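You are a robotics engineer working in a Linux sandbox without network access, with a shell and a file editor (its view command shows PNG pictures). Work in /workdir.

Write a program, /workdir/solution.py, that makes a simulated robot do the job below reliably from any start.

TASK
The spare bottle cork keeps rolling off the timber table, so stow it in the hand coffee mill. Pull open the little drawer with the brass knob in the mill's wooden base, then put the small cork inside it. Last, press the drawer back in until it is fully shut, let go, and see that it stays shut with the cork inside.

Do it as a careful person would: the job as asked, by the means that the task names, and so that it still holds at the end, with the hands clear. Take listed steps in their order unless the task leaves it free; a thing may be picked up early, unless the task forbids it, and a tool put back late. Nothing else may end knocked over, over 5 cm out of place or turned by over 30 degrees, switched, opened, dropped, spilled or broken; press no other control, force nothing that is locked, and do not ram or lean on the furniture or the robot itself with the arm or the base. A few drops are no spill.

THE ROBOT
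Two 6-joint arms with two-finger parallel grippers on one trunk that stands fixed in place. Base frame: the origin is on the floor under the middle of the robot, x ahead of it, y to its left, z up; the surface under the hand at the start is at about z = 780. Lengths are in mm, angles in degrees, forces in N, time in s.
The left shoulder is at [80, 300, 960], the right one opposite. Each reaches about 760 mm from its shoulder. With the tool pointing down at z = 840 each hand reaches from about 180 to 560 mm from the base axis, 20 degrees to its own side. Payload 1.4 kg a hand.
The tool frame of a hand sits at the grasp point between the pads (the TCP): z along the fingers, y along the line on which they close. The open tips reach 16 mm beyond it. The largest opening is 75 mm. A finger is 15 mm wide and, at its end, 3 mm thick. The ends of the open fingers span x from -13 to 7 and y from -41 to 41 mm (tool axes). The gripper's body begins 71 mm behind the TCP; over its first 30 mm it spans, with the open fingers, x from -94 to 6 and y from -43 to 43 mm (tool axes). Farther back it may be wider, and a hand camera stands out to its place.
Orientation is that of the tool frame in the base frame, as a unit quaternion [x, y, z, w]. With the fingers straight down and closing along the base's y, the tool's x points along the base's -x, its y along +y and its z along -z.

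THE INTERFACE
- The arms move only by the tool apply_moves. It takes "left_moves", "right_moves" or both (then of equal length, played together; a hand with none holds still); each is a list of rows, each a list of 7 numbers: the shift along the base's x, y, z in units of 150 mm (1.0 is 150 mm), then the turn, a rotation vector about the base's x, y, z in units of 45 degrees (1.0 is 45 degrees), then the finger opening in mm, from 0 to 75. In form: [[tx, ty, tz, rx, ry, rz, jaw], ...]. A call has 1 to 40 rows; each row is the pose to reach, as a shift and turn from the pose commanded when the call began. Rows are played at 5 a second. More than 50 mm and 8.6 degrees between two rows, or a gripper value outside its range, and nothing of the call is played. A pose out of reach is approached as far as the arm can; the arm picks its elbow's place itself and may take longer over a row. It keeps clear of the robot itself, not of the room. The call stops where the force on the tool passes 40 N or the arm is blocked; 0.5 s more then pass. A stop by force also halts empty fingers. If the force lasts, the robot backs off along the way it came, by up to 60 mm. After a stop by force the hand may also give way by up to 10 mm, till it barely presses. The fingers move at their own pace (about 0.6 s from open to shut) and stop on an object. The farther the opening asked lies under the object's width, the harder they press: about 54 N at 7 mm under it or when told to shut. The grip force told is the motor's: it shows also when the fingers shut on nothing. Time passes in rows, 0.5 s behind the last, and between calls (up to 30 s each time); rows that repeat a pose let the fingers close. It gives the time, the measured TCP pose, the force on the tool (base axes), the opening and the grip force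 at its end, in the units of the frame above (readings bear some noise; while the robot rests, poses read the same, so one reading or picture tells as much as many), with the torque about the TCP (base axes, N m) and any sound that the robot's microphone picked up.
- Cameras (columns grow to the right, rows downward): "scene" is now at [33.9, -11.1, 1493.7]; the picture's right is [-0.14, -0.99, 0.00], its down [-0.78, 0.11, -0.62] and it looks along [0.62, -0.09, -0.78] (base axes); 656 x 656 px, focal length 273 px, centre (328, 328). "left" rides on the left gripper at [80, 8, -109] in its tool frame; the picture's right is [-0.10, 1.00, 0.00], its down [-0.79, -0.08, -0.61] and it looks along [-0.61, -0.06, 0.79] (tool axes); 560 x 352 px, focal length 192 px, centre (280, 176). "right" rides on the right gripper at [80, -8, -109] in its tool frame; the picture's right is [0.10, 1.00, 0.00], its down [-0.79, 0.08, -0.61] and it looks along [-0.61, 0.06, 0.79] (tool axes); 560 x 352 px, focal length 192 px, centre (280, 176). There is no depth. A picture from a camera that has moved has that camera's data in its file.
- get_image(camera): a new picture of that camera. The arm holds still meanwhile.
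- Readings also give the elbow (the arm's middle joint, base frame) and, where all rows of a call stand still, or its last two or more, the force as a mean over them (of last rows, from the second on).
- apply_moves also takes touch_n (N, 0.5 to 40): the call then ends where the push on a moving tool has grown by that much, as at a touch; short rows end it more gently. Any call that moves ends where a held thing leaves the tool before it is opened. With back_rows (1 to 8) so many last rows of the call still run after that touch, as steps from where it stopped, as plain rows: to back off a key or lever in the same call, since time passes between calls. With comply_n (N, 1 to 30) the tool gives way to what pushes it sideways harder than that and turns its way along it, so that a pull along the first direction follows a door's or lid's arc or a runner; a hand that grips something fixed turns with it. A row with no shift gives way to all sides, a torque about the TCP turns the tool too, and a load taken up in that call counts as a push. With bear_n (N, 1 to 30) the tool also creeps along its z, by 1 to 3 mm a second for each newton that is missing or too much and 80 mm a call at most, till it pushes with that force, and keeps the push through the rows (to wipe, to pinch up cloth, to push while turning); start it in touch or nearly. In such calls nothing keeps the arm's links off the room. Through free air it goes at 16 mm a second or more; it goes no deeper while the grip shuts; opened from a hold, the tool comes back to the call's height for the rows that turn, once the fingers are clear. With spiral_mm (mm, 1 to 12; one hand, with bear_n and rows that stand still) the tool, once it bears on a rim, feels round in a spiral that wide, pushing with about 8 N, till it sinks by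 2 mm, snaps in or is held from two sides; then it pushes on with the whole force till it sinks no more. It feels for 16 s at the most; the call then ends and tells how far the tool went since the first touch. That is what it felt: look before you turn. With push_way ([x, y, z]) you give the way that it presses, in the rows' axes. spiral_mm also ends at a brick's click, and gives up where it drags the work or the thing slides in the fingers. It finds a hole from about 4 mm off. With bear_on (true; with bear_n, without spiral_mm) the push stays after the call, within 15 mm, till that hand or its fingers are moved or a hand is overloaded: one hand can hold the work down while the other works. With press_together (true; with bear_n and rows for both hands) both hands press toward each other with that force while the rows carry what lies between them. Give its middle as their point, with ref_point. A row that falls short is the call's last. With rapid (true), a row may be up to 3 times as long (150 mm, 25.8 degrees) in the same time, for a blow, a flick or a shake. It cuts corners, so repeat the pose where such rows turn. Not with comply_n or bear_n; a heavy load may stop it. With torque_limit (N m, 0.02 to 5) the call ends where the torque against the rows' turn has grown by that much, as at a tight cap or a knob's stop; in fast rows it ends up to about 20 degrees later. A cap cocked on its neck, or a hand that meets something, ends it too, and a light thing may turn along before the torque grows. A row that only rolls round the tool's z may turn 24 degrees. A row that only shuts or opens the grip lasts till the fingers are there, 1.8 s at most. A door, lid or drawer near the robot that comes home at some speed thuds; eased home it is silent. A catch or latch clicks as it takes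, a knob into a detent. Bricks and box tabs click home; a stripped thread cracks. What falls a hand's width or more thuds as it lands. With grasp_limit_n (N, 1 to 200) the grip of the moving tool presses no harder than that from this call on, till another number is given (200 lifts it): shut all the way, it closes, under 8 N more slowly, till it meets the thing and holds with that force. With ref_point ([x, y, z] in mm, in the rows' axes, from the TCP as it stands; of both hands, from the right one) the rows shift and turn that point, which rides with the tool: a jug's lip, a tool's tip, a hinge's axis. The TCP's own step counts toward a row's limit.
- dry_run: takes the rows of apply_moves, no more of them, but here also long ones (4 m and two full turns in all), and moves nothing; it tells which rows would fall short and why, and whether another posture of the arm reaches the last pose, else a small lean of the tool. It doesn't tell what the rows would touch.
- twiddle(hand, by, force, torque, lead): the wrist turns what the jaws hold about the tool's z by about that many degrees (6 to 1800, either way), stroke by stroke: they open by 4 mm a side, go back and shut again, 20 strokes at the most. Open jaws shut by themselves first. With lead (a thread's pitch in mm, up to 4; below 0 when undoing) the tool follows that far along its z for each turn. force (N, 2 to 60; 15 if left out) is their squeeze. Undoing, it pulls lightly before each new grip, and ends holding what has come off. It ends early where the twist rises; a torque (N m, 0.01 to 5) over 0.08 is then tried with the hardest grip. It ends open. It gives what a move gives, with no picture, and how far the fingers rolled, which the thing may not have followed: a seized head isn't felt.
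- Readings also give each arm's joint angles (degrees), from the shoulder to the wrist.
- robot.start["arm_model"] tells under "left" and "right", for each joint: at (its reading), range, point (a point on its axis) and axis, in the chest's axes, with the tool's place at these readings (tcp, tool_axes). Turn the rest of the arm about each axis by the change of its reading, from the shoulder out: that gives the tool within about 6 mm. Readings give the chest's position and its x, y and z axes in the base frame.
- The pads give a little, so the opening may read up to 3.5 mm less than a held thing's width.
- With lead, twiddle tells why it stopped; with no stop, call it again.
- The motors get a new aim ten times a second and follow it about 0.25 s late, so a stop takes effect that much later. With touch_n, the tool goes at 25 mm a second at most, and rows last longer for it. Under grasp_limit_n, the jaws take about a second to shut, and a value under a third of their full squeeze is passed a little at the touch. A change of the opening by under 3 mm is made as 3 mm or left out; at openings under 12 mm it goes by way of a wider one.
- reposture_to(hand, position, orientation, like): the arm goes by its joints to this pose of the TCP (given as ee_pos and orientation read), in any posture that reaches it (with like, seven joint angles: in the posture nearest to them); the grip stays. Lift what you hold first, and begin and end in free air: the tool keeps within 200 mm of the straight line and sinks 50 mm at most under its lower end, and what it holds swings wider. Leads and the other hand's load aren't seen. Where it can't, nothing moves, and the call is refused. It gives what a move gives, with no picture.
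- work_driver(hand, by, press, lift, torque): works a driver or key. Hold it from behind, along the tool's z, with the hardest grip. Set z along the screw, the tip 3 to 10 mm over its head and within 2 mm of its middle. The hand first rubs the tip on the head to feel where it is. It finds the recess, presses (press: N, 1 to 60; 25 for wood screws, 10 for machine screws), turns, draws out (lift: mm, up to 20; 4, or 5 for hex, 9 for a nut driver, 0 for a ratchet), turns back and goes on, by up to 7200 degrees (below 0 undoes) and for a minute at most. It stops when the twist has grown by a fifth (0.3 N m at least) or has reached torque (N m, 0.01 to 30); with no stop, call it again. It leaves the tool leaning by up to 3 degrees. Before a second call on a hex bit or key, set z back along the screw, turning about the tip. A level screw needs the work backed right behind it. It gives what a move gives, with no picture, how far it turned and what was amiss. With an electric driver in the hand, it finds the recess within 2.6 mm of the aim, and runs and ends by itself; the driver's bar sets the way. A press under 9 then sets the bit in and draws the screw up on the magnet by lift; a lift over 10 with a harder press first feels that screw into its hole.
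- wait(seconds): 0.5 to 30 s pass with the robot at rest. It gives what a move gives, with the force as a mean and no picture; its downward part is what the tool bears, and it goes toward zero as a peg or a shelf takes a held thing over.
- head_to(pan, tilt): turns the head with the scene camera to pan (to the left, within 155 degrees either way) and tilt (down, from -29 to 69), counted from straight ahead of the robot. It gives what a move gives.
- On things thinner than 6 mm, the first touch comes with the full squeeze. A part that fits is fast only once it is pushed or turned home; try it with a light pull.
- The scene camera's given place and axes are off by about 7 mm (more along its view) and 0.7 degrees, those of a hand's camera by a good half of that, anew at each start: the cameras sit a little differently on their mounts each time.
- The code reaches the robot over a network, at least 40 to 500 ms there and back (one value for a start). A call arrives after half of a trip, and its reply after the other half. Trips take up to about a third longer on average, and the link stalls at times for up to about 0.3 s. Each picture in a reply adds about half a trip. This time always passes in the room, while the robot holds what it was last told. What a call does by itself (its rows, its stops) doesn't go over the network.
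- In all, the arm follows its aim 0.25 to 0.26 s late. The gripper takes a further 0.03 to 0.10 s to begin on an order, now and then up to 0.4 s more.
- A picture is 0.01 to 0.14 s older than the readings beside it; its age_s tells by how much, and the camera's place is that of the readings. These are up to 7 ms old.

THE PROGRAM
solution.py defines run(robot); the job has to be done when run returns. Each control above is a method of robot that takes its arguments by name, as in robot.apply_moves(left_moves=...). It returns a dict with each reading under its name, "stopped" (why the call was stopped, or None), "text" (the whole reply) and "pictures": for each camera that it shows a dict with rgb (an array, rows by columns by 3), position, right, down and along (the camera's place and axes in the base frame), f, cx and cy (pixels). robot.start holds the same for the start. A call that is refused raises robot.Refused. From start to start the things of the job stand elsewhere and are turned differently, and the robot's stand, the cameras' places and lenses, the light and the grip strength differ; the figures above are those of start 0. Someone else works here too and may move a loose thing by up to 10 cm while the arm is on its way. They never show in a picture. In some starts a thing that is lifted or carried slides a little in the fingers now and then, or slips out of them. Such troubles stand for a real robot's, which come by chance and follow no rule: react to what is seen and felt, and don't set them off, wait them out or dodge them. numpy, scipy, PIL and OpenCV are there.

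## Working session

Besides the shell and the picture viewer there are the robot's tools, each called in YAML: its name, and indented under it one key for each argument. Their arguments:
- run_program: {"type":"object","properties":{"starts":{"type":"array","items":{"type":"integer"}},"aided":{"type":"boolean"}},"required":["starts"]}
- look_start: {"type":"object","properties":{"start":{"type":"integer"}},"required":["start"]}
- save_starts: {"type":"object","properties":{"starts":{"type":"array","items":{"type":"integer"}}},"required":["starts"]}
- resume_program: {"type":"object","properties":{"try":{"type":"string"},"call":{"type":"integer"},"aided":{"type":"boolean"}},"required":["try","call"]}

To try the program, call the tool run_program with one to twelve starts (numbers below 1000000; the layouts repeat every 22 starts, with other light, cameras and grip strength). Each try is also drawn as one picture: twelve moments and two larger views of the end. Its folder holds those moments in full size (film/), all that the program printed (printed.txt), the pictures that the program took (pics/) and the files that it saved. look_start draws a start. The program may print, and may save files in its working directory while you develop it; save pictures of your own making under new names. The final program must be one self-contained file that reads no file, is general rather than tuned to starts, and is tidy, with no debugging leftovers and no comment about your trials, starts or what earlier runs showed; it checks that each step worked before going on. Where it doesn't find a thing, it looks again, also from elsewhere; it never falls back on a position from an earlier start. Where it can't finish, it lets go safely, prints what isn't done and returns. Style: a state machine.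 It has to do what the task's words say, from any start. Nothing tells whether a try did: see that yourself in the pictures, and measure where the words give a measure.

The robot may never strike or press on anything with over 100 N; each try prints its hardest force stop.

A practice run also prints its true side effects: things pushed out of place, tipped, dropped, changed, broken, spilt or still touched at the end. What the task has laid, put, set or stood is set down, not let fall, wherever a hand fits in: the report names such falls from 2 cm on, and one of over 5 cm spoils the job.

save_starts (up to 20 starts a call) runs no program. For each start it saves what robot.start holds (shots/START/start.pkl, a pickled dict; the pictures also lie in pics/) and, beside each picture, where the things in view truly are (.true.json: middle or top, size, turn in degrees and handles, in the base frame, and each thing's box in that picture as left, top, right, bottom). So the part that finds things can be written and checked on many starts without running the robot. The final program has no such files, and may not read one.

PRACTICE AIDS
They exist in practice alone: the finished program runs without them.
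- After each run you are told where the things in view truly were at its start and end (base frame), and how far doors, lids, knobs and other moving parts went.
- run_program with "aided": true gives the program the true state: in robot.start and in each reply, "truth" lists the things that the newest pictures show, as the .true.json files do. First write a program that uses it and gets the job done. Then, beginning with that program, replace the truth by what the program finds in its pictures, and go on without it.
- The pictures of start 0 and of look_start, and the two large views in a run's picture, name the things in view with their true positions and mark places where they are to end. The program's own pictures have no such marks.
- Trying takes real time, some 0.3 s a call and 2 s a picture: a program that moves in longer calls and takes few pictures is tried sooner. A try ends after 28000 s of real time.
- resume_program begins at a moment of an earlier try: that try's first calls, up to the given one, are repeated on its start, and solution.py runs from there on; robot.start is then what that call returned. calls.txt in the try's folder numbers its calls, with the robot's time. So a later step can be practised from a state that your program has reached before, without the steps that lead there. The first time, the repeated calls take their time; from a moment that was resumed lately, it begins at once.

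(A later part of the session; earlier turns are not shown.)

```bash
cd /workdir && cat src/g_arm.py src/h_plan.py
```

```text
class Setback(Exception):
    """A step did not work as planned."""


class Link:
    """The robot together with its newest readings."""

    def __init__(self, robot):
        self.robot, self.readings = robot, robot.start

    def call(self, control, **arguments):
        self.readings = getattr(self.robot, control)(**arguments)
        return self.readings["stopped"]

    def picture(self, camera):
        return self.robot.get_image(camera=camera)["pictures"][camera]


class Arm:
    """Moves one arm by its joints, leading each joint by its friction, and looks through its camera."""

    FRICTION = np.array([0.17, 0.92, 0.55, 0.4, 0.4, 0.3])
    SOFTNESS = np.array([1.0, 1.0, 1.0, 2.5, 2.5, 5.0])
    FLEX = 0.17

    def __init__(self, link, side):
        self.link, self.side, self.jaw = link, side, 75.0
        self.motors, self.model = Kinematics(side, link.readings), TrueKinematics(side, link.readings)
        self.aim = self.joints
        self.held = self.taken = self.way_out = None
        self.view = Picture(link.readings["pictures"][side])
        self.view.frame = np.linalg.inv(self.reading) @ self.view.frame
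        self.given_mount, self.mount_score = self.view.frame, -1.0
        self.mount = self.given_mount
        self.study_fingers(self.view)

    def read(self, name):
        return np.array(self.link.readings[f"{self.side}_{name}"])

    @property
    def reading(self):
        return pose(Rotation.from_quat(self.read("orientation")).as_matrix(), self.read("ee_pos"))

    @property
    def joints(self):
        return self.motors.inverse(self.reading)[0]

    @property
    def tool(self):
        return self.model.forward(self.joints)[0][0]

    @property
    def gap(self):
        return float(self.read("finger_gap"))

    def study_fingers(self, picture):
        if self.mount_score < 0.7 and self.gap > 40:
            picture.frame = self.given_mount
            mount, score = find_mount(picture, self.side, self.gap)
            print(self.side, 'mount', score, mount[:3, 3])  #DEV
            if score > self.mount_score:
                self.mount, self.mount_score = mount, score
        picture.frame = self.view.frame = self.mount
        mask_hand(picture, self.side, self.gap)

    def look(self):
        picture = Picture(self.link.picture(self.side))
        self.study_fingers(picture)
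        picture.frame = self.tool @ self.mount
        return picture

    def sight(self, marks):
        """A function that tells the share of the marks in the camera's clear view from each of some tool poses."""
        mask_hand(self.view, self.side, self.jaw or self.gap)
        clear = cv2.erode(self.view.free, np.ones((21, 21)), borderValue=0)
        return lambda tools: sample(clear, self.view.project(placed(np.linalg.inv(tools), marks))).mean(-1)

    def balls(self):
        return hand_balls(max(self.gap, self.jaw), held=self.held)

    def clear_of(self, rays, eye, joints):
        """Whether each ray from the eye passes the arm."""
        (centres,), radii = arm_balls(self.model, joints, self.balls())
        ways = (centres - eye).astype(np.float32)
        grazing = np.sqrt(np.maximum((ways ** 2).sum(1) - (radii + 18) ** 2, 0)).astype(np.float32)
        return (rays.astype(np.float32) @ ways.T < grazing).all(-1)

    def facing(self, place, distance):
        """A tool pose that has the camera look level at a place from the arm's side."""
        x, y, _ = place - self.model.base
        axes = turn(np.degrees(np.arctan2(y, x)) * UP) @ turn([0, 140, 0])
        return pose(axes, place - distance * axes[:, 2])

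    def send(self, aims, stride=30.0, **options):
        """Drives the motors' aim through the joint positions; tells why it was stopped, if so."""
        path = []
        for first, second in zip([self.aim, *aims], aims):
            steps = step_between(*(self.motors.forward(np.linspace(first, second, 9))[0][part]
                                   for part in (slice(8), slice(1, 9))))
            count = int(8 * (np.linalg.norm(steps.reshape(8, 2, 3), axis=-1) / [stride, 7.0]).max()) + 1
            path.extend(np.linspace(first, second, count + 1)[1:])
        for part in np.array_split(path, (len(path) - 1) // 40 + 1):
            steps = step_between(self.motors.forward(self.aim)[0], self.motors.forward(part)[0])
            rows = [[*step, float(self.jaw)] for step in (steps / np.repeat([150.0, 45.0], 3)).tolist()]
            stopped = self.link.call("apply_moves", **{f"{self.side}_moves": rows}, **options)
            self.aim = self.joints if stopped else part[-1]
            LOG.append(dict(kind='move', side=self.side, aim=self.aim, joints=self.joints, tool=self.tool, read=lean(self.link.readings)))  #DEV
            if stopped:
                print('STOPPED', stopped)  #DEV
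                return stopped
        return None

    def follow(self, path, stride=30.0):
        """Moves through free air along joint positions."""
        lead, aims = self.aim - self.joints, []
        for first, second in zip([self.joints, *path], path):
            lead = np.clip(lead + 4 * (second - first), -self.FRICTION, self.FRICTION)
            aims.append(second + lead)
        stopped = self.send(aims + aims[-1:], stride)
        if stopped:
            raise Setback(f"the {self.side} arm was stopped: {stopped}")
        if np.linalg.norm(step_between(self.reading, self.motors.forward(path[-1])[0][0])[:3]) > 20:
            self.send([self.joints])
            raise Setback(f"the {self.side} arm was held back")
        self.aim = self.joints + np.clip(self.aim - self.joints, -self.FRICTION, self.FRICTION)
        self.check_hold()

    def line(self, goal, within=None, stride=15.0):
        """Moves the tool straight to a pose and, if asked, closes in on it until it is within so many mm."""
        step = step_between(self.tool, goal)
        shares = np.linspace(0, 1, int(np.linalg.norm(step) / (0.9 * stride)) + 2)[1:, None]
        path = self.model.inverse(nudged(self.tool, shares * step))
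        self.follow(list(path), stride)
        for _ in range(5 if within else 0):
            print('   line err', step_between(self.tool, goal))  #DEV
            if np.linalg.norm(step_between(self.tool, goal)[:3]) < within:
                break
            self.follow([path[-1]], stride)

    def grip(self, jaw, **options):
        self.jaw = jaw
        self.send([self.aim] * 4, **options)
        return self.gap

    def rise(self, height):
        """Lifts the finger tips straight up, tilting the hand only as far as the wrist needs it."""
        tool, path = self.tool, []
        across = unit(np.cross(tool[:3, 3] - self.model.base, UP))
        for lift in np.arange(15, height - tool[2, 3] + 15, 15):
            joints = self.model.inverse(pose(turns(across, np.arange(50)) @ tool[:3, :3], tool[:3, 3] + lift * UP))
            path.append(joints[np.minimum(self.model.spare(joints), 3).argmax()])
        if path:
            self.follow(path)

    def lean(self, way):
        """The joints' lead that presses along a direction, for each mm that it would move a free hand."""
        tips = self.model.forward(self.joints + np.vstack([np.zeros(6), 0.1 * np.eye(6)]))[0][:, :3, 3]
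        levers = (tips[1:] - tips[0]) @ way / 0.1
        return self.SOFTNESS * levers / (self.SOFTNESS @ levers ** 2)

    def slide(self, way, distance, firmness):
        """Draws what is gripped along its runner, till the distance is covered or the runner's end is felt.

        The strain is how far the aim leads the hand; `firmness` is the strain beyond that of sliding
        with which the end is pressed. Ends with the arm slack and tells how far it came.
        """
        start, lead = self.tool, self.aim - self.joints
        read = gone = strain = sliding = 0.0
        while gone < distance - 1 and strain < (sliding + firmness if gone > distance - 14 else 140):
            step = np.clip(distance - gone - 8, 5, 12)
            joints, before = self.model.inverse(shifted(start, np.outer([read + step, read], way)))
            lead = np.clip(lead + 4 * (joints - before), -self.FRICTION, self.FRICTION)
            stopped = self.send([joints + lead + strain * self.lean(way)], 5)
            progress = (self.tool - start)[:3, 3] @ way - read
            read, strain = read + progress, strain + step - progress
            sliding = strain if progress > 0.7 * step else sliding
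            gone = read - self.FLEX * strain
            self.way_out = backed(shifted(start, gone * way), 40)
            print(f'   slide {gone:.1f} strain {strain:.1f}', step_between(shifted(start, read * way), self.tool), self.read('wrist_force'), self.gap, self.link.readings.get('sound', ''))  #DEV
            if stopped or self.gap < 8:
                break
        self.send([self.model.inverse(shifted(start, gone * way))[0]], 8)
        return gone

    def hold(self, cork):
        self.taken, self.way_out = self.tool, None
        self.held = np.linalg.inv(self.taken) @ cork
        self.held[1, 3] = 0.0

    def check_hold(self):
        if self.held is not None and self.gap < 10:
            raise Setback("the cork has left the fingers")

    def back_out(self):
        way_out, self.way_out = self.way_out, None
        if way_out is not None:
            self.line(way_out, stride=10)

    def withdraw(self, jaw):
        self.held = None
        self.grip(jaw)
        self.back_out()


class Planner:
    """Chooses poses and routes for one arm by how much room they leave it."""

    DOWN = np.diag([-1.0, 1.0, -1.0])

    def __init__(self, arm, scene):
        self.arm, self.model, self.scene, self.rng = arm, arm.model, scene, np.random.default_rng(1)

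    def optimise(self, rate, *ranges):
        """The merit and tool pose of the best choice within the ranges."""
        low, high = np.array(ranges, float).T
        choices = self.rng.uniform(low, high, (3000, len(low)))
        for spread in (0.08, 0.05, 0.03, 0.015):
            best = choices[np.argsort(-rate(*choices.T)[0])[:10]]
            others = np.repeat(best, 25, axis=0) + self.rng.normal(0, spread, (250, len(low))) * (high - low)
            choices = np.vstack([best, np.clip(others, low, high)])
        merits, tools = rate(*choices.T)
        print('   plan', self.arm.side, rate.__qualname__.split('.')[1], merits.max().round(1), choices[merits.argmax()], self.model.inverse(tools[merits.argmax()])[0])  #DEV
        return merits.max(), tools[merits.argmax()]

    def ease(self, stations, hand, enough):
        """The least clearance of each candidate over stations of (tool poses, things), lessened near joint limits."""
        joints = [self.model.inverse(tools) for tools, _ in stations]
        spare = np.min([self.model.spare(q) for q in joints], axis=0)
        room = np.where(spare > 0, np.inf, -200.0)
        for q, (_, things) in zip(joints, stations):
            left = room > -20
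            if left.any():
                room[left] = np.minimum(room[left], room_left(things, *arm_balls(self.model, q[left], hand)))
        return np.minimum(room, enough) + 0.1 * (room - enough) + 0.4 * np.minimum(spare - 12, 0)

    def knob_grasp(self):
        """A pinch across the knob that serves all along the drawer's travel, as the pose with the drawer shut."""
        scene = self.scene

        def rate(around, lean, skew, side):
            axes = turns([1, 0, 0], around) @ turns([0, 1, 0], lean) @ self.DOWN @ turns(UP, skew + 180 * (side > 0))
            tools = scene.mill @ pose(axes, KNOB - axes @ KNOB_PAD)
            stations = [(backed(shifted(tools, out * scene.axis), back), scene.things(out, cork=False))
                        for out in (0, TRAVEL) for back in (0, 40)]
            return self.ease(stations, hand_balls(KNOB_JAW, tips=False), 20) - 0.2 * np.abs(skew), tools

        return self.optimise(rate, (-80, 80), (0, 45), (-15, 15), (-1, 1))

    def pinch_poses(self, places, heading, pitch, clearance):
        """Level pinches of what stands at the places, with the finger tips a clearance above them."""
        axes = turns(UP, heading) @ turns([0, 1, 0], pitch - 90) @ self.DOWN
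        height = clearance - ((FINGER_TIPS - CORK_PAD) @ axes[:, 2].T).min(0)
        return pose(axes, places + np.outer(height, UP) - axes @ CORK_PAD)

    def pinch_ease(self, tools, things):
        stations = [(backed(tools, back), things) for back in (0, 45)] + [(shifted(tools, 35 * UP), things)]
        tips = placed(tools, hand_balls(CORK_JAW)[:, :3])
        beside = np.min([thing.distance(tips[:, hand_balls(CORK_JAW)[:, 2] > -20]) for thing in things], axis=(0, 2))
        return self.ease(stations, hand_balls(CORK_JAW, tips=False), 25) + np.minimum(beside - 25, 0)

    def cork_grasp(self, cork):
        lying = abs(cork[2, 2]) < 0.5
        foot, things = cork[:3, 3] - (10 if lying else 15) * UP, self.scene.things(cork=False)

        def rate(heading, pitch):
            tools = self.pinch_poses(foot, heading, pitch, 3 if lying else 6)
            askew = np.degrees(np.arcsin(np.minimum(np.abs(tools[:, :3, 1] @ cork[:3, 2]), 1)))
            return self.pinch_ease(tools, things) - 0.15 * np.abs(pitch - 60) - 0.4 * np.minimum(askew, 100 - askew), tools

        return self.optimise(rate, (-180, 180), (42, 110))

    def set_down(self, taker, spots):
        """Where among the spots to stand the cork so that the other planner's arm can take it with the drawer open."""
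        choices = grid(np.arange(len(spots)), np.arange(-180, 180, 20), [52, 62, 75])
        pinches = taker.pinch_poses(spots[choices[:, 0].astype(int)], choices[:, 1], choices[:, 2], 6)
        handy = taker.pinch_ease(pinches, self.scene.things(TRAVEL, cork=False)).reshape(len(spots), -1).max(1)
        taken, things = self.arm.taken, self.scene.things(cork=False)
        origin = apply(taken, CORK_PAD)

        def rate(x, y, twist):
            index = np.linalg.norm(spots[:, :2] - np.stack([x, y], axis=1)[:, None], axis=-1).argmin(1)
            shift = (spots[index] - origin) * [1, 1, 0]
            tools = moved(np.hstack([shift, np.outer(twist, UP)]), origin) @ taken
            return np.minimum(self.pinch_ease(tools, things), handy[index]) - 0.02 * np.linalg.norm(shift, axis=1), tools

        return self.optimise(rate, *zip(spots.min(0)[:2], spots.max(0)[:2]), (-120, 120))

    def stowing(self):
        """A pose that has the held cork just over the floor of the open drawer."""
        scene, held = self.scene, self.arm.held
        ends = np.vstack([FINGER_TIPS + [0, y, 0] for y in (-0.5 * STOW_JAW, 0.5 * STOW_JAW)])
        rims = apply(held, np.vstack([ring(10.8, -15), ring(8.5, 15)]))
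        hand, things = hand_balls(self.arm.gap + STOW_JAW - 20, held=held), scene.things(cork=False)

        def rate(around, lean, roll, x, y):
            axes = turns([1, 0, 0], around) @ turns([0, 1, 0], lean) @ self.DOWN @ turns(UP, roll)
            tips, cork = (-((points - held[:3, 3]) @ axes[:, 2].T).min(0) for points in (ends, rims))
            height = np.maximum(tips + 3, cork + 1)
            tools = scene.mill @ pose(axes, np.stack([x, y, FLOOR + height], axis=1) - axes @ held[:3, 3])
            stations = [(backed(tools, back), things) for back in (0, 25, 50, STOW_BACK)]
            return self.ease(stations, hand, 20) - 0.5 * (height - cork), tools

        return self.optimise(rate, (-50, 50), (-10, 30), (-180, 180), (85, max(scene.out + 38, 86)), (-22, 22))

    def vantage(self, near, marks, margin):
        """A pose close to `near` that keeps a margin off everything and has the marks in view."""
        things, hand = self.scene.things(), self.arm.balls()
        shows = self.arm.sight(marks)

        def rate(*step):
            step = np.stack(step, axis=1)
            tools = nudged(near, step)
            way = unit((tools @ self.arm.mount)[:, :3, 3] - marks[0])
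            sight_line = marks[0] + way[:, None] * np.arange(24, 130, 8)[:, None]
            hidden = np.maximum(8 - np.min([thing.distance(sight_line) for thing in things], axis=(0, 2)), 0)
            detour = np.linalg.norm(step / np.repeat([40.0, 10.0], 3), axis=1)
            return self.ease([(tools, things)], hand, margin) - margin + 15 * (shows(tools) - 1) - hidden - 2 * detour, tools

        merit, tool = self.optimise(rate, *[(-110, 110)] * 3, *[(-25, 25)] * 3)
        if merit < -40:
            raise Setback(f"the {self.arm.side} hand has no place to look from")
        return tool

    def route(self, goal, margin):
        """A joint path with two bends that keeps the arm a margin off everything where it can."""
        start, things, hand = self.arm.joints, self.scene.things(), self.arm.balls()

        def rate(bends):
            knots = np.concatenate([np.tile(start, (len(bends), 1, 1)), bends, np.tile(goal, (len(bends), 1, 1))], axis=1)
            share = np.linspace(0, 1, 11)[1:, None]
            path = (knots[:, :-1, None] * (1 - share) + knots[:, 1:, None] * share).reshape(len(bends), -1, 6)
            path = np.concatenate([knots[:, :1], path], axis=1)
            centres, radii = arm_balls(self.model, path.reshape(-1, 6), hand)
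            room = room_left(things, centres, radii).reshape(len(bends), -1)
            travel = np.linalg.norm(np.diff(centres.reshape(*path.shape[:2], -1, 3), axis=1), axis=-1).max(-1)
            lack = np.maximum(margin - np.minimum(room[:, 1:], room[:, :-1]) + travel / 4, 0)
            return (travel * (1 + (5 * lack / margin) ** 3)).sum(1), room

        best = np.linspace(start, goal, 4)[1:3]
        cost, room = (value[0] for value in rate(best[None]))
        needed = min(0.6 * margin, room[0] - 3, room[-1] - 3)
        for spreads in ((20, 12, 8, 5, 3), (30, 20, 12, 8, 5, 3, 2), (40, 20, 10, 5, 2, 1)):
            for spread in spreads if room.min() < margin else ():
                bends = best + self.rng.normal(0, spread, (50, 2, 6)) * np.repeat([0.25, 1.0], 25)[:, None, None]
                bends[:15, :, 1] -= self.rng.uniform(0, 2 * spread, (15, 2))
                bends = np.clip(bends, *(self.model.limits + [3, -3]).T)
                costs, rooms = rate(bends)
                if costs.min() < cost:
                    best, cost, room = (value[costs.argmin()] for value in (bends, costs, rooms))
            if room.min() >= needed:
                print('   route room', room[0].round(), room.min().round(), room[-1].round())  #DEV
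                return [*best, goal]
        raise Setback(f"the {self.arm.side} arm has no clear way")

    def travel(self, tool, margin=30.0):
        self.arm.follow(self.route(self.model.inverse(tool)[0], margin))
```

```bash
cd /workdir && cat src/a_kin.py src/b_geo.py src/c_models.py
```

```text
"""Stows the cork in the drawer of the hand coffee mill. Lengths are in mm, angles in degrees."""
from collections import Counter
from enum import Enum, auto
from itertools import cycle

import cv2
import numpy as np
from scipy.optimize import least_squares
from scipy.spatial.transform import Rotation

TABLE_Z = 780.0
UP = np.array([0.0, 0.0, 1.0])


def unit(v):
    v = np.asarray(v, float)
    return v / np.maximum(np.linalg.norm(v, axis=-1, keepdims=True), 1e-9)


def pose(rotation, position):
    rotation, position = np.asarray(rotation, float), np.asarray(position, float)
    out = np.zeros(np.broadcast_shapes(rotation.shape[:-2], position.shape[:-1]) + (4, 4))
    out[..., :3, :3], out[..., :3, 3], out[..., 3, 3] = rotation, position, 1.0
    return out


def turn(vector_deg):
    return Rotation.from_rotvec(vector_deg, degrees=True).as_matrix()


def turn_of(rotation):
    return Rotation.from_matrix(rotation).as_rotvec(degrees=True)


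def apply(frame, points):
    return np.asarray(points, float) @ frame[:3, :3].T + frame[:3, 3]


def shifted(frame, shift):
    return pose(frame[..., :3, :3], frame[..., :3, 3] + shift)


def backed(tools, distance):
    return shifted(tools, -distance * tools[..., :3, 2])


def turns(axis, angles):
    return turn(np.outer(angles, axis))


def moved(step, pivot):
    """The rigid motions (..., 6): a shift in mm, and a turn in degrees about the pivot."""
    step = np.asarray(step, float)
    rotation = turn(step[..., 3:])
    return pose(rotation, step[..., :3] + pivot - rotation @ pivot)


def nudged(frames, step):
    """Frames shifted, and turned about their own origins, by steps of shape (..., 6)."""
    return pose(turn(step[..., 3:]) @ frames[..., :3, :3], frames[..., :3, 3] + step[..., :3])


def step_between(first, second):
    rotation = second[..., :3, :3] @ np.swapaxes(first[..., :3, :3], -1, -2)
    return np.concatenate([second[..., :3, 3] - first[..., :3, 3], turn_of(rotation)], axis=-1)


class Kinematics:
    """Closed-form kinematics of one arm: a turret, three pitch joints, a yaw and a roll."""

    UPPER, FORE, FORE_BEND, WRIST = 264.0, 252.2, 13.77, 74.0
    TCP = np.array([44.0, 0.0, 166.6])

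    def __init__(self, side, start):
        model = start["arm_model"][side]
        self.sign = 1.0 if side == "left" else -1.0
        self.limits = np.delete(np.array(model["range"]), 2, axis=0)
        self.limits[2, 0] = self.FORE_BEND + 15.0
        self.base = np.array([*model["point"][0][:2], 0.0]) + start["chest position"]

    def forward(self, joints):
        """Tool poses and the chain shoulder, elbow, wrist, hand for joints of shape (n, 6)."""
        q = np.radians(np.atleast_2d(joints)).T[..., None]
        heading = -self.sign * q[0]
        out = np.cos(heading) * [1, 0, 0] + np.sin(heading) * [0, 1, 0]
        across = np.cross(UP, out)

        def way(angle):
            return np.sin(angle) * out + np.cos(angle) * UP

        shoulder = self.base + 20.0 * out
        elbow = shoulder + self.UPPER * way(q[1])
        wrist = elbow + self.FORE * way(q[1] + q[2] - np.radians(self.FORE_BEND))
        pitch = q[1] + q[2] + q[3]
        hand = wrist + self.WRIST * way(pitch)
        yaw, roll = self.sign * (q[4] - np.pi / 2), -self.sign * q[5]
        z = np.cos(yaw) * way(pitch) + np.sin(yaw) * across
        x0 = way(pitch + np.pi / 2)
        x = np.cos(roll) * x0 + np.sin(roll) * np.cross(z, x0)
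        axes = np.stack([x, np.cross(z, x), z], axis=-1)
        return pose(axes, hand + axes @ self.TCP), np.stack([shoulder, elbow, wrist, hand], axis=1)

    def inverse(self, tools):
        """Joints (n, 6) for tool poses; a pose out of reach gives a stretched elbow."""
        tools = tools.reshape(-1, 4, 4)
        x, z = tools[:, :3, 0], tools[:, :3, 2]
        hand = tools[:, :3, 3] - tools[:, :3, :3] @ self.TCP - self.base
        out = unit(hand * [1, 1, 0])
        pitch = np.arctan2((z * out).sum(1), z[:, 2]) % (2 * np.pi)
        yaw = np.arcsin(np.clip((z * np.cross(UP, out)).sum(1), -1, 1))
        x0 = np.cos(pitch)[:, None] * out - np.sin(pitch)[:, None] * UP
        roll = np.arctan2((x * np.cross(z, x0)).sum(1), (x * x0).sum(1))
        ahead = (hand * out).sum(1) - 20.0 - self.WRIST * np.sin(pitch)
        above = hand[:, 2] - self.WRIST * np.cos(pitch)
        fold = (ahead ** 2 + above ** 2 - self.UPPER ** 2 - self.FORE ** 2) / (2 * self.UPPER * self.FORE)
        bend = np.arccos(np.clip(fold, -1, 1))
        lift = np.arctan2(ahead, above) - np.arctan2(self.FORE * np.sin(bend), self.UPPER + self.FORE * np.cos(bend))
        elbow = bend + np.radians(self.FORE_BEND)
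        return np.degrees(np.stack([-self.sign * np.arctan2(out[:, 1], out[:, 0]), lift, elbow,
                                    pitch - lift - elbow, np.pi / 2 + self.sign * yaw, -self.sign * roll], axis=1))

    def spare(self, joints):
        """How many degrees the joints keep from their limits."""
        return np.minimum(joints - self.limits[:, 0], self.limits[:, 1] - joints).min(-1)


class TrueKinematics(Kinematics):
    """Where an arm really is in the surveyed room, learnt from sightings by its own camera."""

    REST = np.array([0.0, 27.0, 93.0, 60.0, 90.0, 0.0])
    SAG, NOISE = np.repeat([3.0, 0.6], 3), np.repeat([1.2, 0.5], 3)

    def __init__(self, side, start):
        super().__init__(side, start)
        self.offsets, self.room = np.zeros(6), np.eye(4)
        self.postures, self.sightings, self.weights = np.zeros((0, 6)), np.zeros((0, 4, 4)), np.zeros((0, 6))

    def likeness(self, joints):
        return np.exp(-0.5 * (((joints[:, None] - self.postures) / 30.0) ** 2).sum(-1))

    def forward(self, joints):
        joints = np.atleast_2d(joints)
        tools, chain = super().forward(joints + self.offsets)
        return nudged(self.room @ tools, self.likeness(joints) @ self.weights), apply(self.room, chain)

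    def inverse(self, tools):
        sag = np.zeros((1, 6))
        for _ in range(2):
            joints = super().inverse(np.linalg.inv(self.room) @ nudged(tools, -sag)) - self.offsets
            sag = self.likeness(joints) @ self.weights
        return joints

    def learn(self, joints, seen, landmark):
        """Fits joint offsets, the survey's shift and turn about the landmark, and a smooth remainder."""
        self.postures, self.sightings = np.vstack([self.postures, joints]), np.vstack([self.sightings, [seen]])
        likeness = self.likeness(self.postures)
        scatter = np.kron(likeness, np.diag(self.SAG ** 2)) + np.kron(np.eye(len(likeness)), np.diag(self.NOISE ** 2))
        whiten, plain = np.linalg.inv(np.linalg.cholesky(scatter)), super().forward

        def misfit(values):
            self.offsets, self.room = values[:6], moved([*values[6:8], 0, 0, 0, values[8]], landmark)
            return step_between(self.room @ plain(self.postures + self.offsets)[0], self.sightings).ravel()

        def cost(values):
            at_rest = step_between(*plain([self.REST, self.REST + values[:6]])[0])[:3]
            return np.concatenate([whiten @ misfit(values), values / ([3.0] * 6 + [12.0, 12.0, 1.5]), at_rest / 6.0])

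        self.weights = np.linalg.solve(scatter, misfit(least_squares(cost, np.zeros(9)).x)).reshape(-1, 6) * self.SAG ** 2


class Block:
    """A box along the axes of its model."""

    def __init__(self, low, high):
        self.middle, self.half = np.add(high, low) / 2.0, np.subtract(high, low) / 2.0

    def distance(self, points):
        over = np.abs(points - self.middle) - self.half
        return np.linalg.norm(np.maximum(over, 0), axis=-1) + np.minimum(over.max(-1), 0)

    def outline(self, eye, spacing):
        for axis in range(3):
            count = max(int(2 * self.half[axis] / spacing), 1)
            along = np.outer((np.arange(count) + 0.5) / count * 2 - 1, np.eye(3)[axis])
            for corner in ([1, 1], [1, -1], [-1, 1], [-1, -1]):
                signs = np.insert(corner, axis, 0)
                if (signs * (eye - self.middle) > self.half).any():
                    yield self.middle + (signs + along) * self.half, np.tile(np.eye(3)[axis], (count, 1))


class Cone:
    """A cylinder or blunt cone between two points."""

    def __init__(self, foot, head, foot_radius, head_radius=None):
        self.foot, self.axis = np.array(foot, float), unit(np.subtract(head, foot))
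        self.length = np.linalg.norm(np.subtract(head, foot))
        self.radii = (foot_radius, foot_radius if head_radius is None else head_radius)
        self.flare = (self.radii[1] - self.radii[0]) / self.length

    def distance(self, points):
        height = (points - self.foot) @ self.axis
        spoke = np.linalg.norm(points - self.foot - height[..., None] * self.axis, axis=-1)
        side = spoke - self.radii[0] - self.flare * np.clip(height, 0, self.length)
        side = side / np.hypot(1, self.flare)
        end = np.maximum(-height, height - self.length)
        return np.hypot(np.maximum(side, 0), np.maximum(end, 0)) + np.minimum(np.maximum(side, end), 0)

    def outline(self, eye, spacing):
        height = (eye - self.foot) @ self.axis
        spoke = eye - self.foot - height * self.axis
        near, beside = unit(spoke), np.cross(self.axis, unit(spoke))
        horizon = (self.radii[0] + self.flare * height) / max(np.linalg.norm(spoke), 1e-6)
        for radius, level, faced in zip(self.radii, (0, self.length), (height < 0, height > self.length)):
            angle = np.linspace(0, 2 * np.pi, max(int(2 * np.pi * radius / spacing), 20), endpoint=False)
            angle = angle[faced | (np.cos(angle) > horizon), None]
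            yield (self.foot + level * self.axis + radius * (np.cos(angle) * near + np.sin(angle) * beside),
                   np.cos(angle) * beside - np.sin(angle) * near)
        count = max(int(self.length / spacing), 1)
        level = (np.arange(count)[:, None] + 0.5) / count * self.length
        for sign in (1, -1) if abs(horizon) < 1 else ():
            out = horizon * near + sign * np.sqrt(1 - horizon ** 2) * beside
            yield (self.foot + level * self.axis + (self.radii[0] + self.flare * level) * out,
                   np.tile(unit(self.axis + self.flare * out), (count, 1)))


class Thing:
    """Solids that stand together at one pose."""

    def __init__(self, solids, frame=np.eye(4)):
        self.solids, self.frame = solids, frame

    def distance(self, points):
        local = apply(np.linalg.inv(self.frame), points)
        return np.min([solid.distance(local) for solid in self.solids], axis=0)

    def hides(self, points, eye):
        """Whether the thing stands between each point and the eye."""
        way, left = unit(eye - points), np.linalg.norm(eye - points, axis=-1)
        gone, hidden = np.full(len(points), 1.0), np.zeros(len(points), bool)
        for _ in range(24):
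            free = self.distance(points + np.minimum(gone, left)[:, None] * way)
            hidden |= free < -0.3
            gone += np.maximum(free, 1.0 + 0.15 * gone)
        return hidden

    def outline(self, eye, spacing):
        """Points and tangents of the edges and contours that show from the eye."""
        local = apply(np.linalg.inv(self.frame), eye)
        points, tangents = map(np.vstack, zip(*(part for s in self.solids for part in s.outline(local, spacing))))
        points, tangents = apply(self.frame, points), tangents @ self.frame[:3, :3].T
        shown = ~self.hides(points, eye)
        return points[shown], tangents[shown]


KNOB = np.array([91.0, 0.0, 48.0])
FLOOR = 18.0
TRAVEL, OPEN, SHUT = 85.0, 76.0, 1.6
KNOB_PAD, CORK_PAD = np.array([-5.0, 0.0, 2.0]), np.array([-3.0, 0.0, 5.0])
FINGER_TIPS = np.array([[-13.0, 0.0, 16.0], [7.0, 0.0, 16.0]])
KNOB_JAW, CORK_JAW, STOW_JAW = 50.0, 55.0, 36.0
STOW_BACK = 90.0


def drawer_solids(out):
    solids = [Block([62.5 + out, -57, 12], [70 + out, 57, 85]),
              Cone([70 + out, 0, 48], [86 + out, 0, 48], 6), Cone([86 + out, 0, 48], [95.5 + out, 0, 48], 11.8)]
    if out > 5:
        solids += [Block([out - 42, y - 2, 14], [out + 57.5, y + 2, 63.5]) for y in (-44.5, 44.5)]
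        solids.append(Block([out + 53.5, -45.5, 15], [out + 57.5, 45.5, 63.5]))
    return solids


MILL = [Block([-75, -84, 0], [76, 84, 8]), Block([-60, -60, 8], [60, 60, 89]),
        Cone([0, 0, 89], [0, 0, 165], 40.3), Cone([0, 0, 165], [0, 0, 223.5], 26, 56.5),
        Cone([42, 0, 116], [50, 0, 116], 16.3), Block([50, -4, 100], [69, 4, 132])]
CRANK = [Block([-14, 40, 116], [14, 120, 214])]
JUG = [Cone([0, 0, 0], [0, 0, 170], 50), Block([50, -8, 30], [100, 8, 155])]
MUG = [Cone([0, 0, 0], [0, 0, 80], 39), Block([39, -6, 15], [75, 6, 70])]
JUG_HANDLE = [[60, 0, 148], [75, 0, 147], [90, 0, 135], [93, 0, 110], [93, 0, 85], [90, 0, 60]]
MUG_HANDLE = [[55, 0, 66], [66, 0, 60], [70, 0, 48], [67, 0, 35]]
PLATE = [Cone([0, 0, 0], [0, 0, 19], 70, 100), Cone([0, 0, 19], [0, 0, 44], 80, 62)]
STAND = [Block([-80, -440, 700], [160, 440, 893])]
CORK = [Cone([0, 0, -15], [0, 0, 15], 10.8, 8.5)]


def hand_balls(gap, tips=True, held=None):
    """Balls (x, y, z, radius) in the tool frame that fill the hand at a finger opening."""
    balls = [(80, 0, -109, 22), (88, 0, -120, 24)]
    balls += [(x, 0, -128, 10) for x in (0, 20, 40, 60)]
    balls += [(-44, 0, z, 34) for z in (-115, -140, -167)]
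    balls += [(x, y, -86, 19) for x in (-77, -44, -11) for y in (-28, 0, 28)]
    for side in (1, -1):
        for z, radius, xs in ((13, 3, (-9, -3, 4)), (2, 4, (-14, -5, 3)), (-12, 5, (-24, -11, 1)),
                              (-28, 7, (-38, -20, -3)), (-45, 10, (-58, -32, -7)), (-64, 13, (-80, -45, -10))):
            balls += [(x, side * (gap / 2 + radius), z, radius) for x in xs if tips or z < -20]
    if held is not None:
        balls += [(*apply(held, [0, 0, z]), 13) for z in (-6, 6)]
    return np.array(balls, float)


def arm_balls(kinematics, joints, hand):
    """Centres (n, m, 3) and radii (m) of balls that fill the arm at each set of joints."""
    tools, chain = kinematics.forward(joints)
    centres = [hand[:, :3] @ tools[:, :3, :3].transpose(0, 2, 1) + tools[:, None, :3, 3]]
    radii = [hand[:, 3]]
    for link, count, radius in ((0, 6, 45), (1, 7, 45), (2, 2, 42)):
        share = np.linspace(0, 1, count + 1)[1:, None]
        centres.append(chain[:, None, link] * (1 - share) + chain[:, None, link + 1] * share)
        radii.append(np.full(count, radius))
    return np.concatenate(centres, axis=1), np.concatenate(radii)


def room_left(things, centres, radii):
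    free = np.min([centres[..., 2] - TABLE_Z] + [thing.distance(centres) for thing in things], axis=0)
    return (free - radii).min(-1)


class Scene:
    """What is known of the room. The mill's x axis points the way its drawer opens."""

    def __init__(self):
        self.mill, self.out, self.cork, self.clutter = None, 0.0, None, []

    @property
    def axis(self):
        return self.mill[:3, 0]

    def whole_mill(self, out=None):
        return Thing(MILL + drawer_solids(self.out if out is None else out), self.mill)

    def things(self, out=None, cork=True):
        things = [Thing(STAND), *self.clutter]
        if self.mill is not None:
            things += [self.whole_mill(out), Thing(CRANK, self.mill)]
        if cork and self.cork is not None:
            things.append(Thing(CORK, self.cork))
        return things
```

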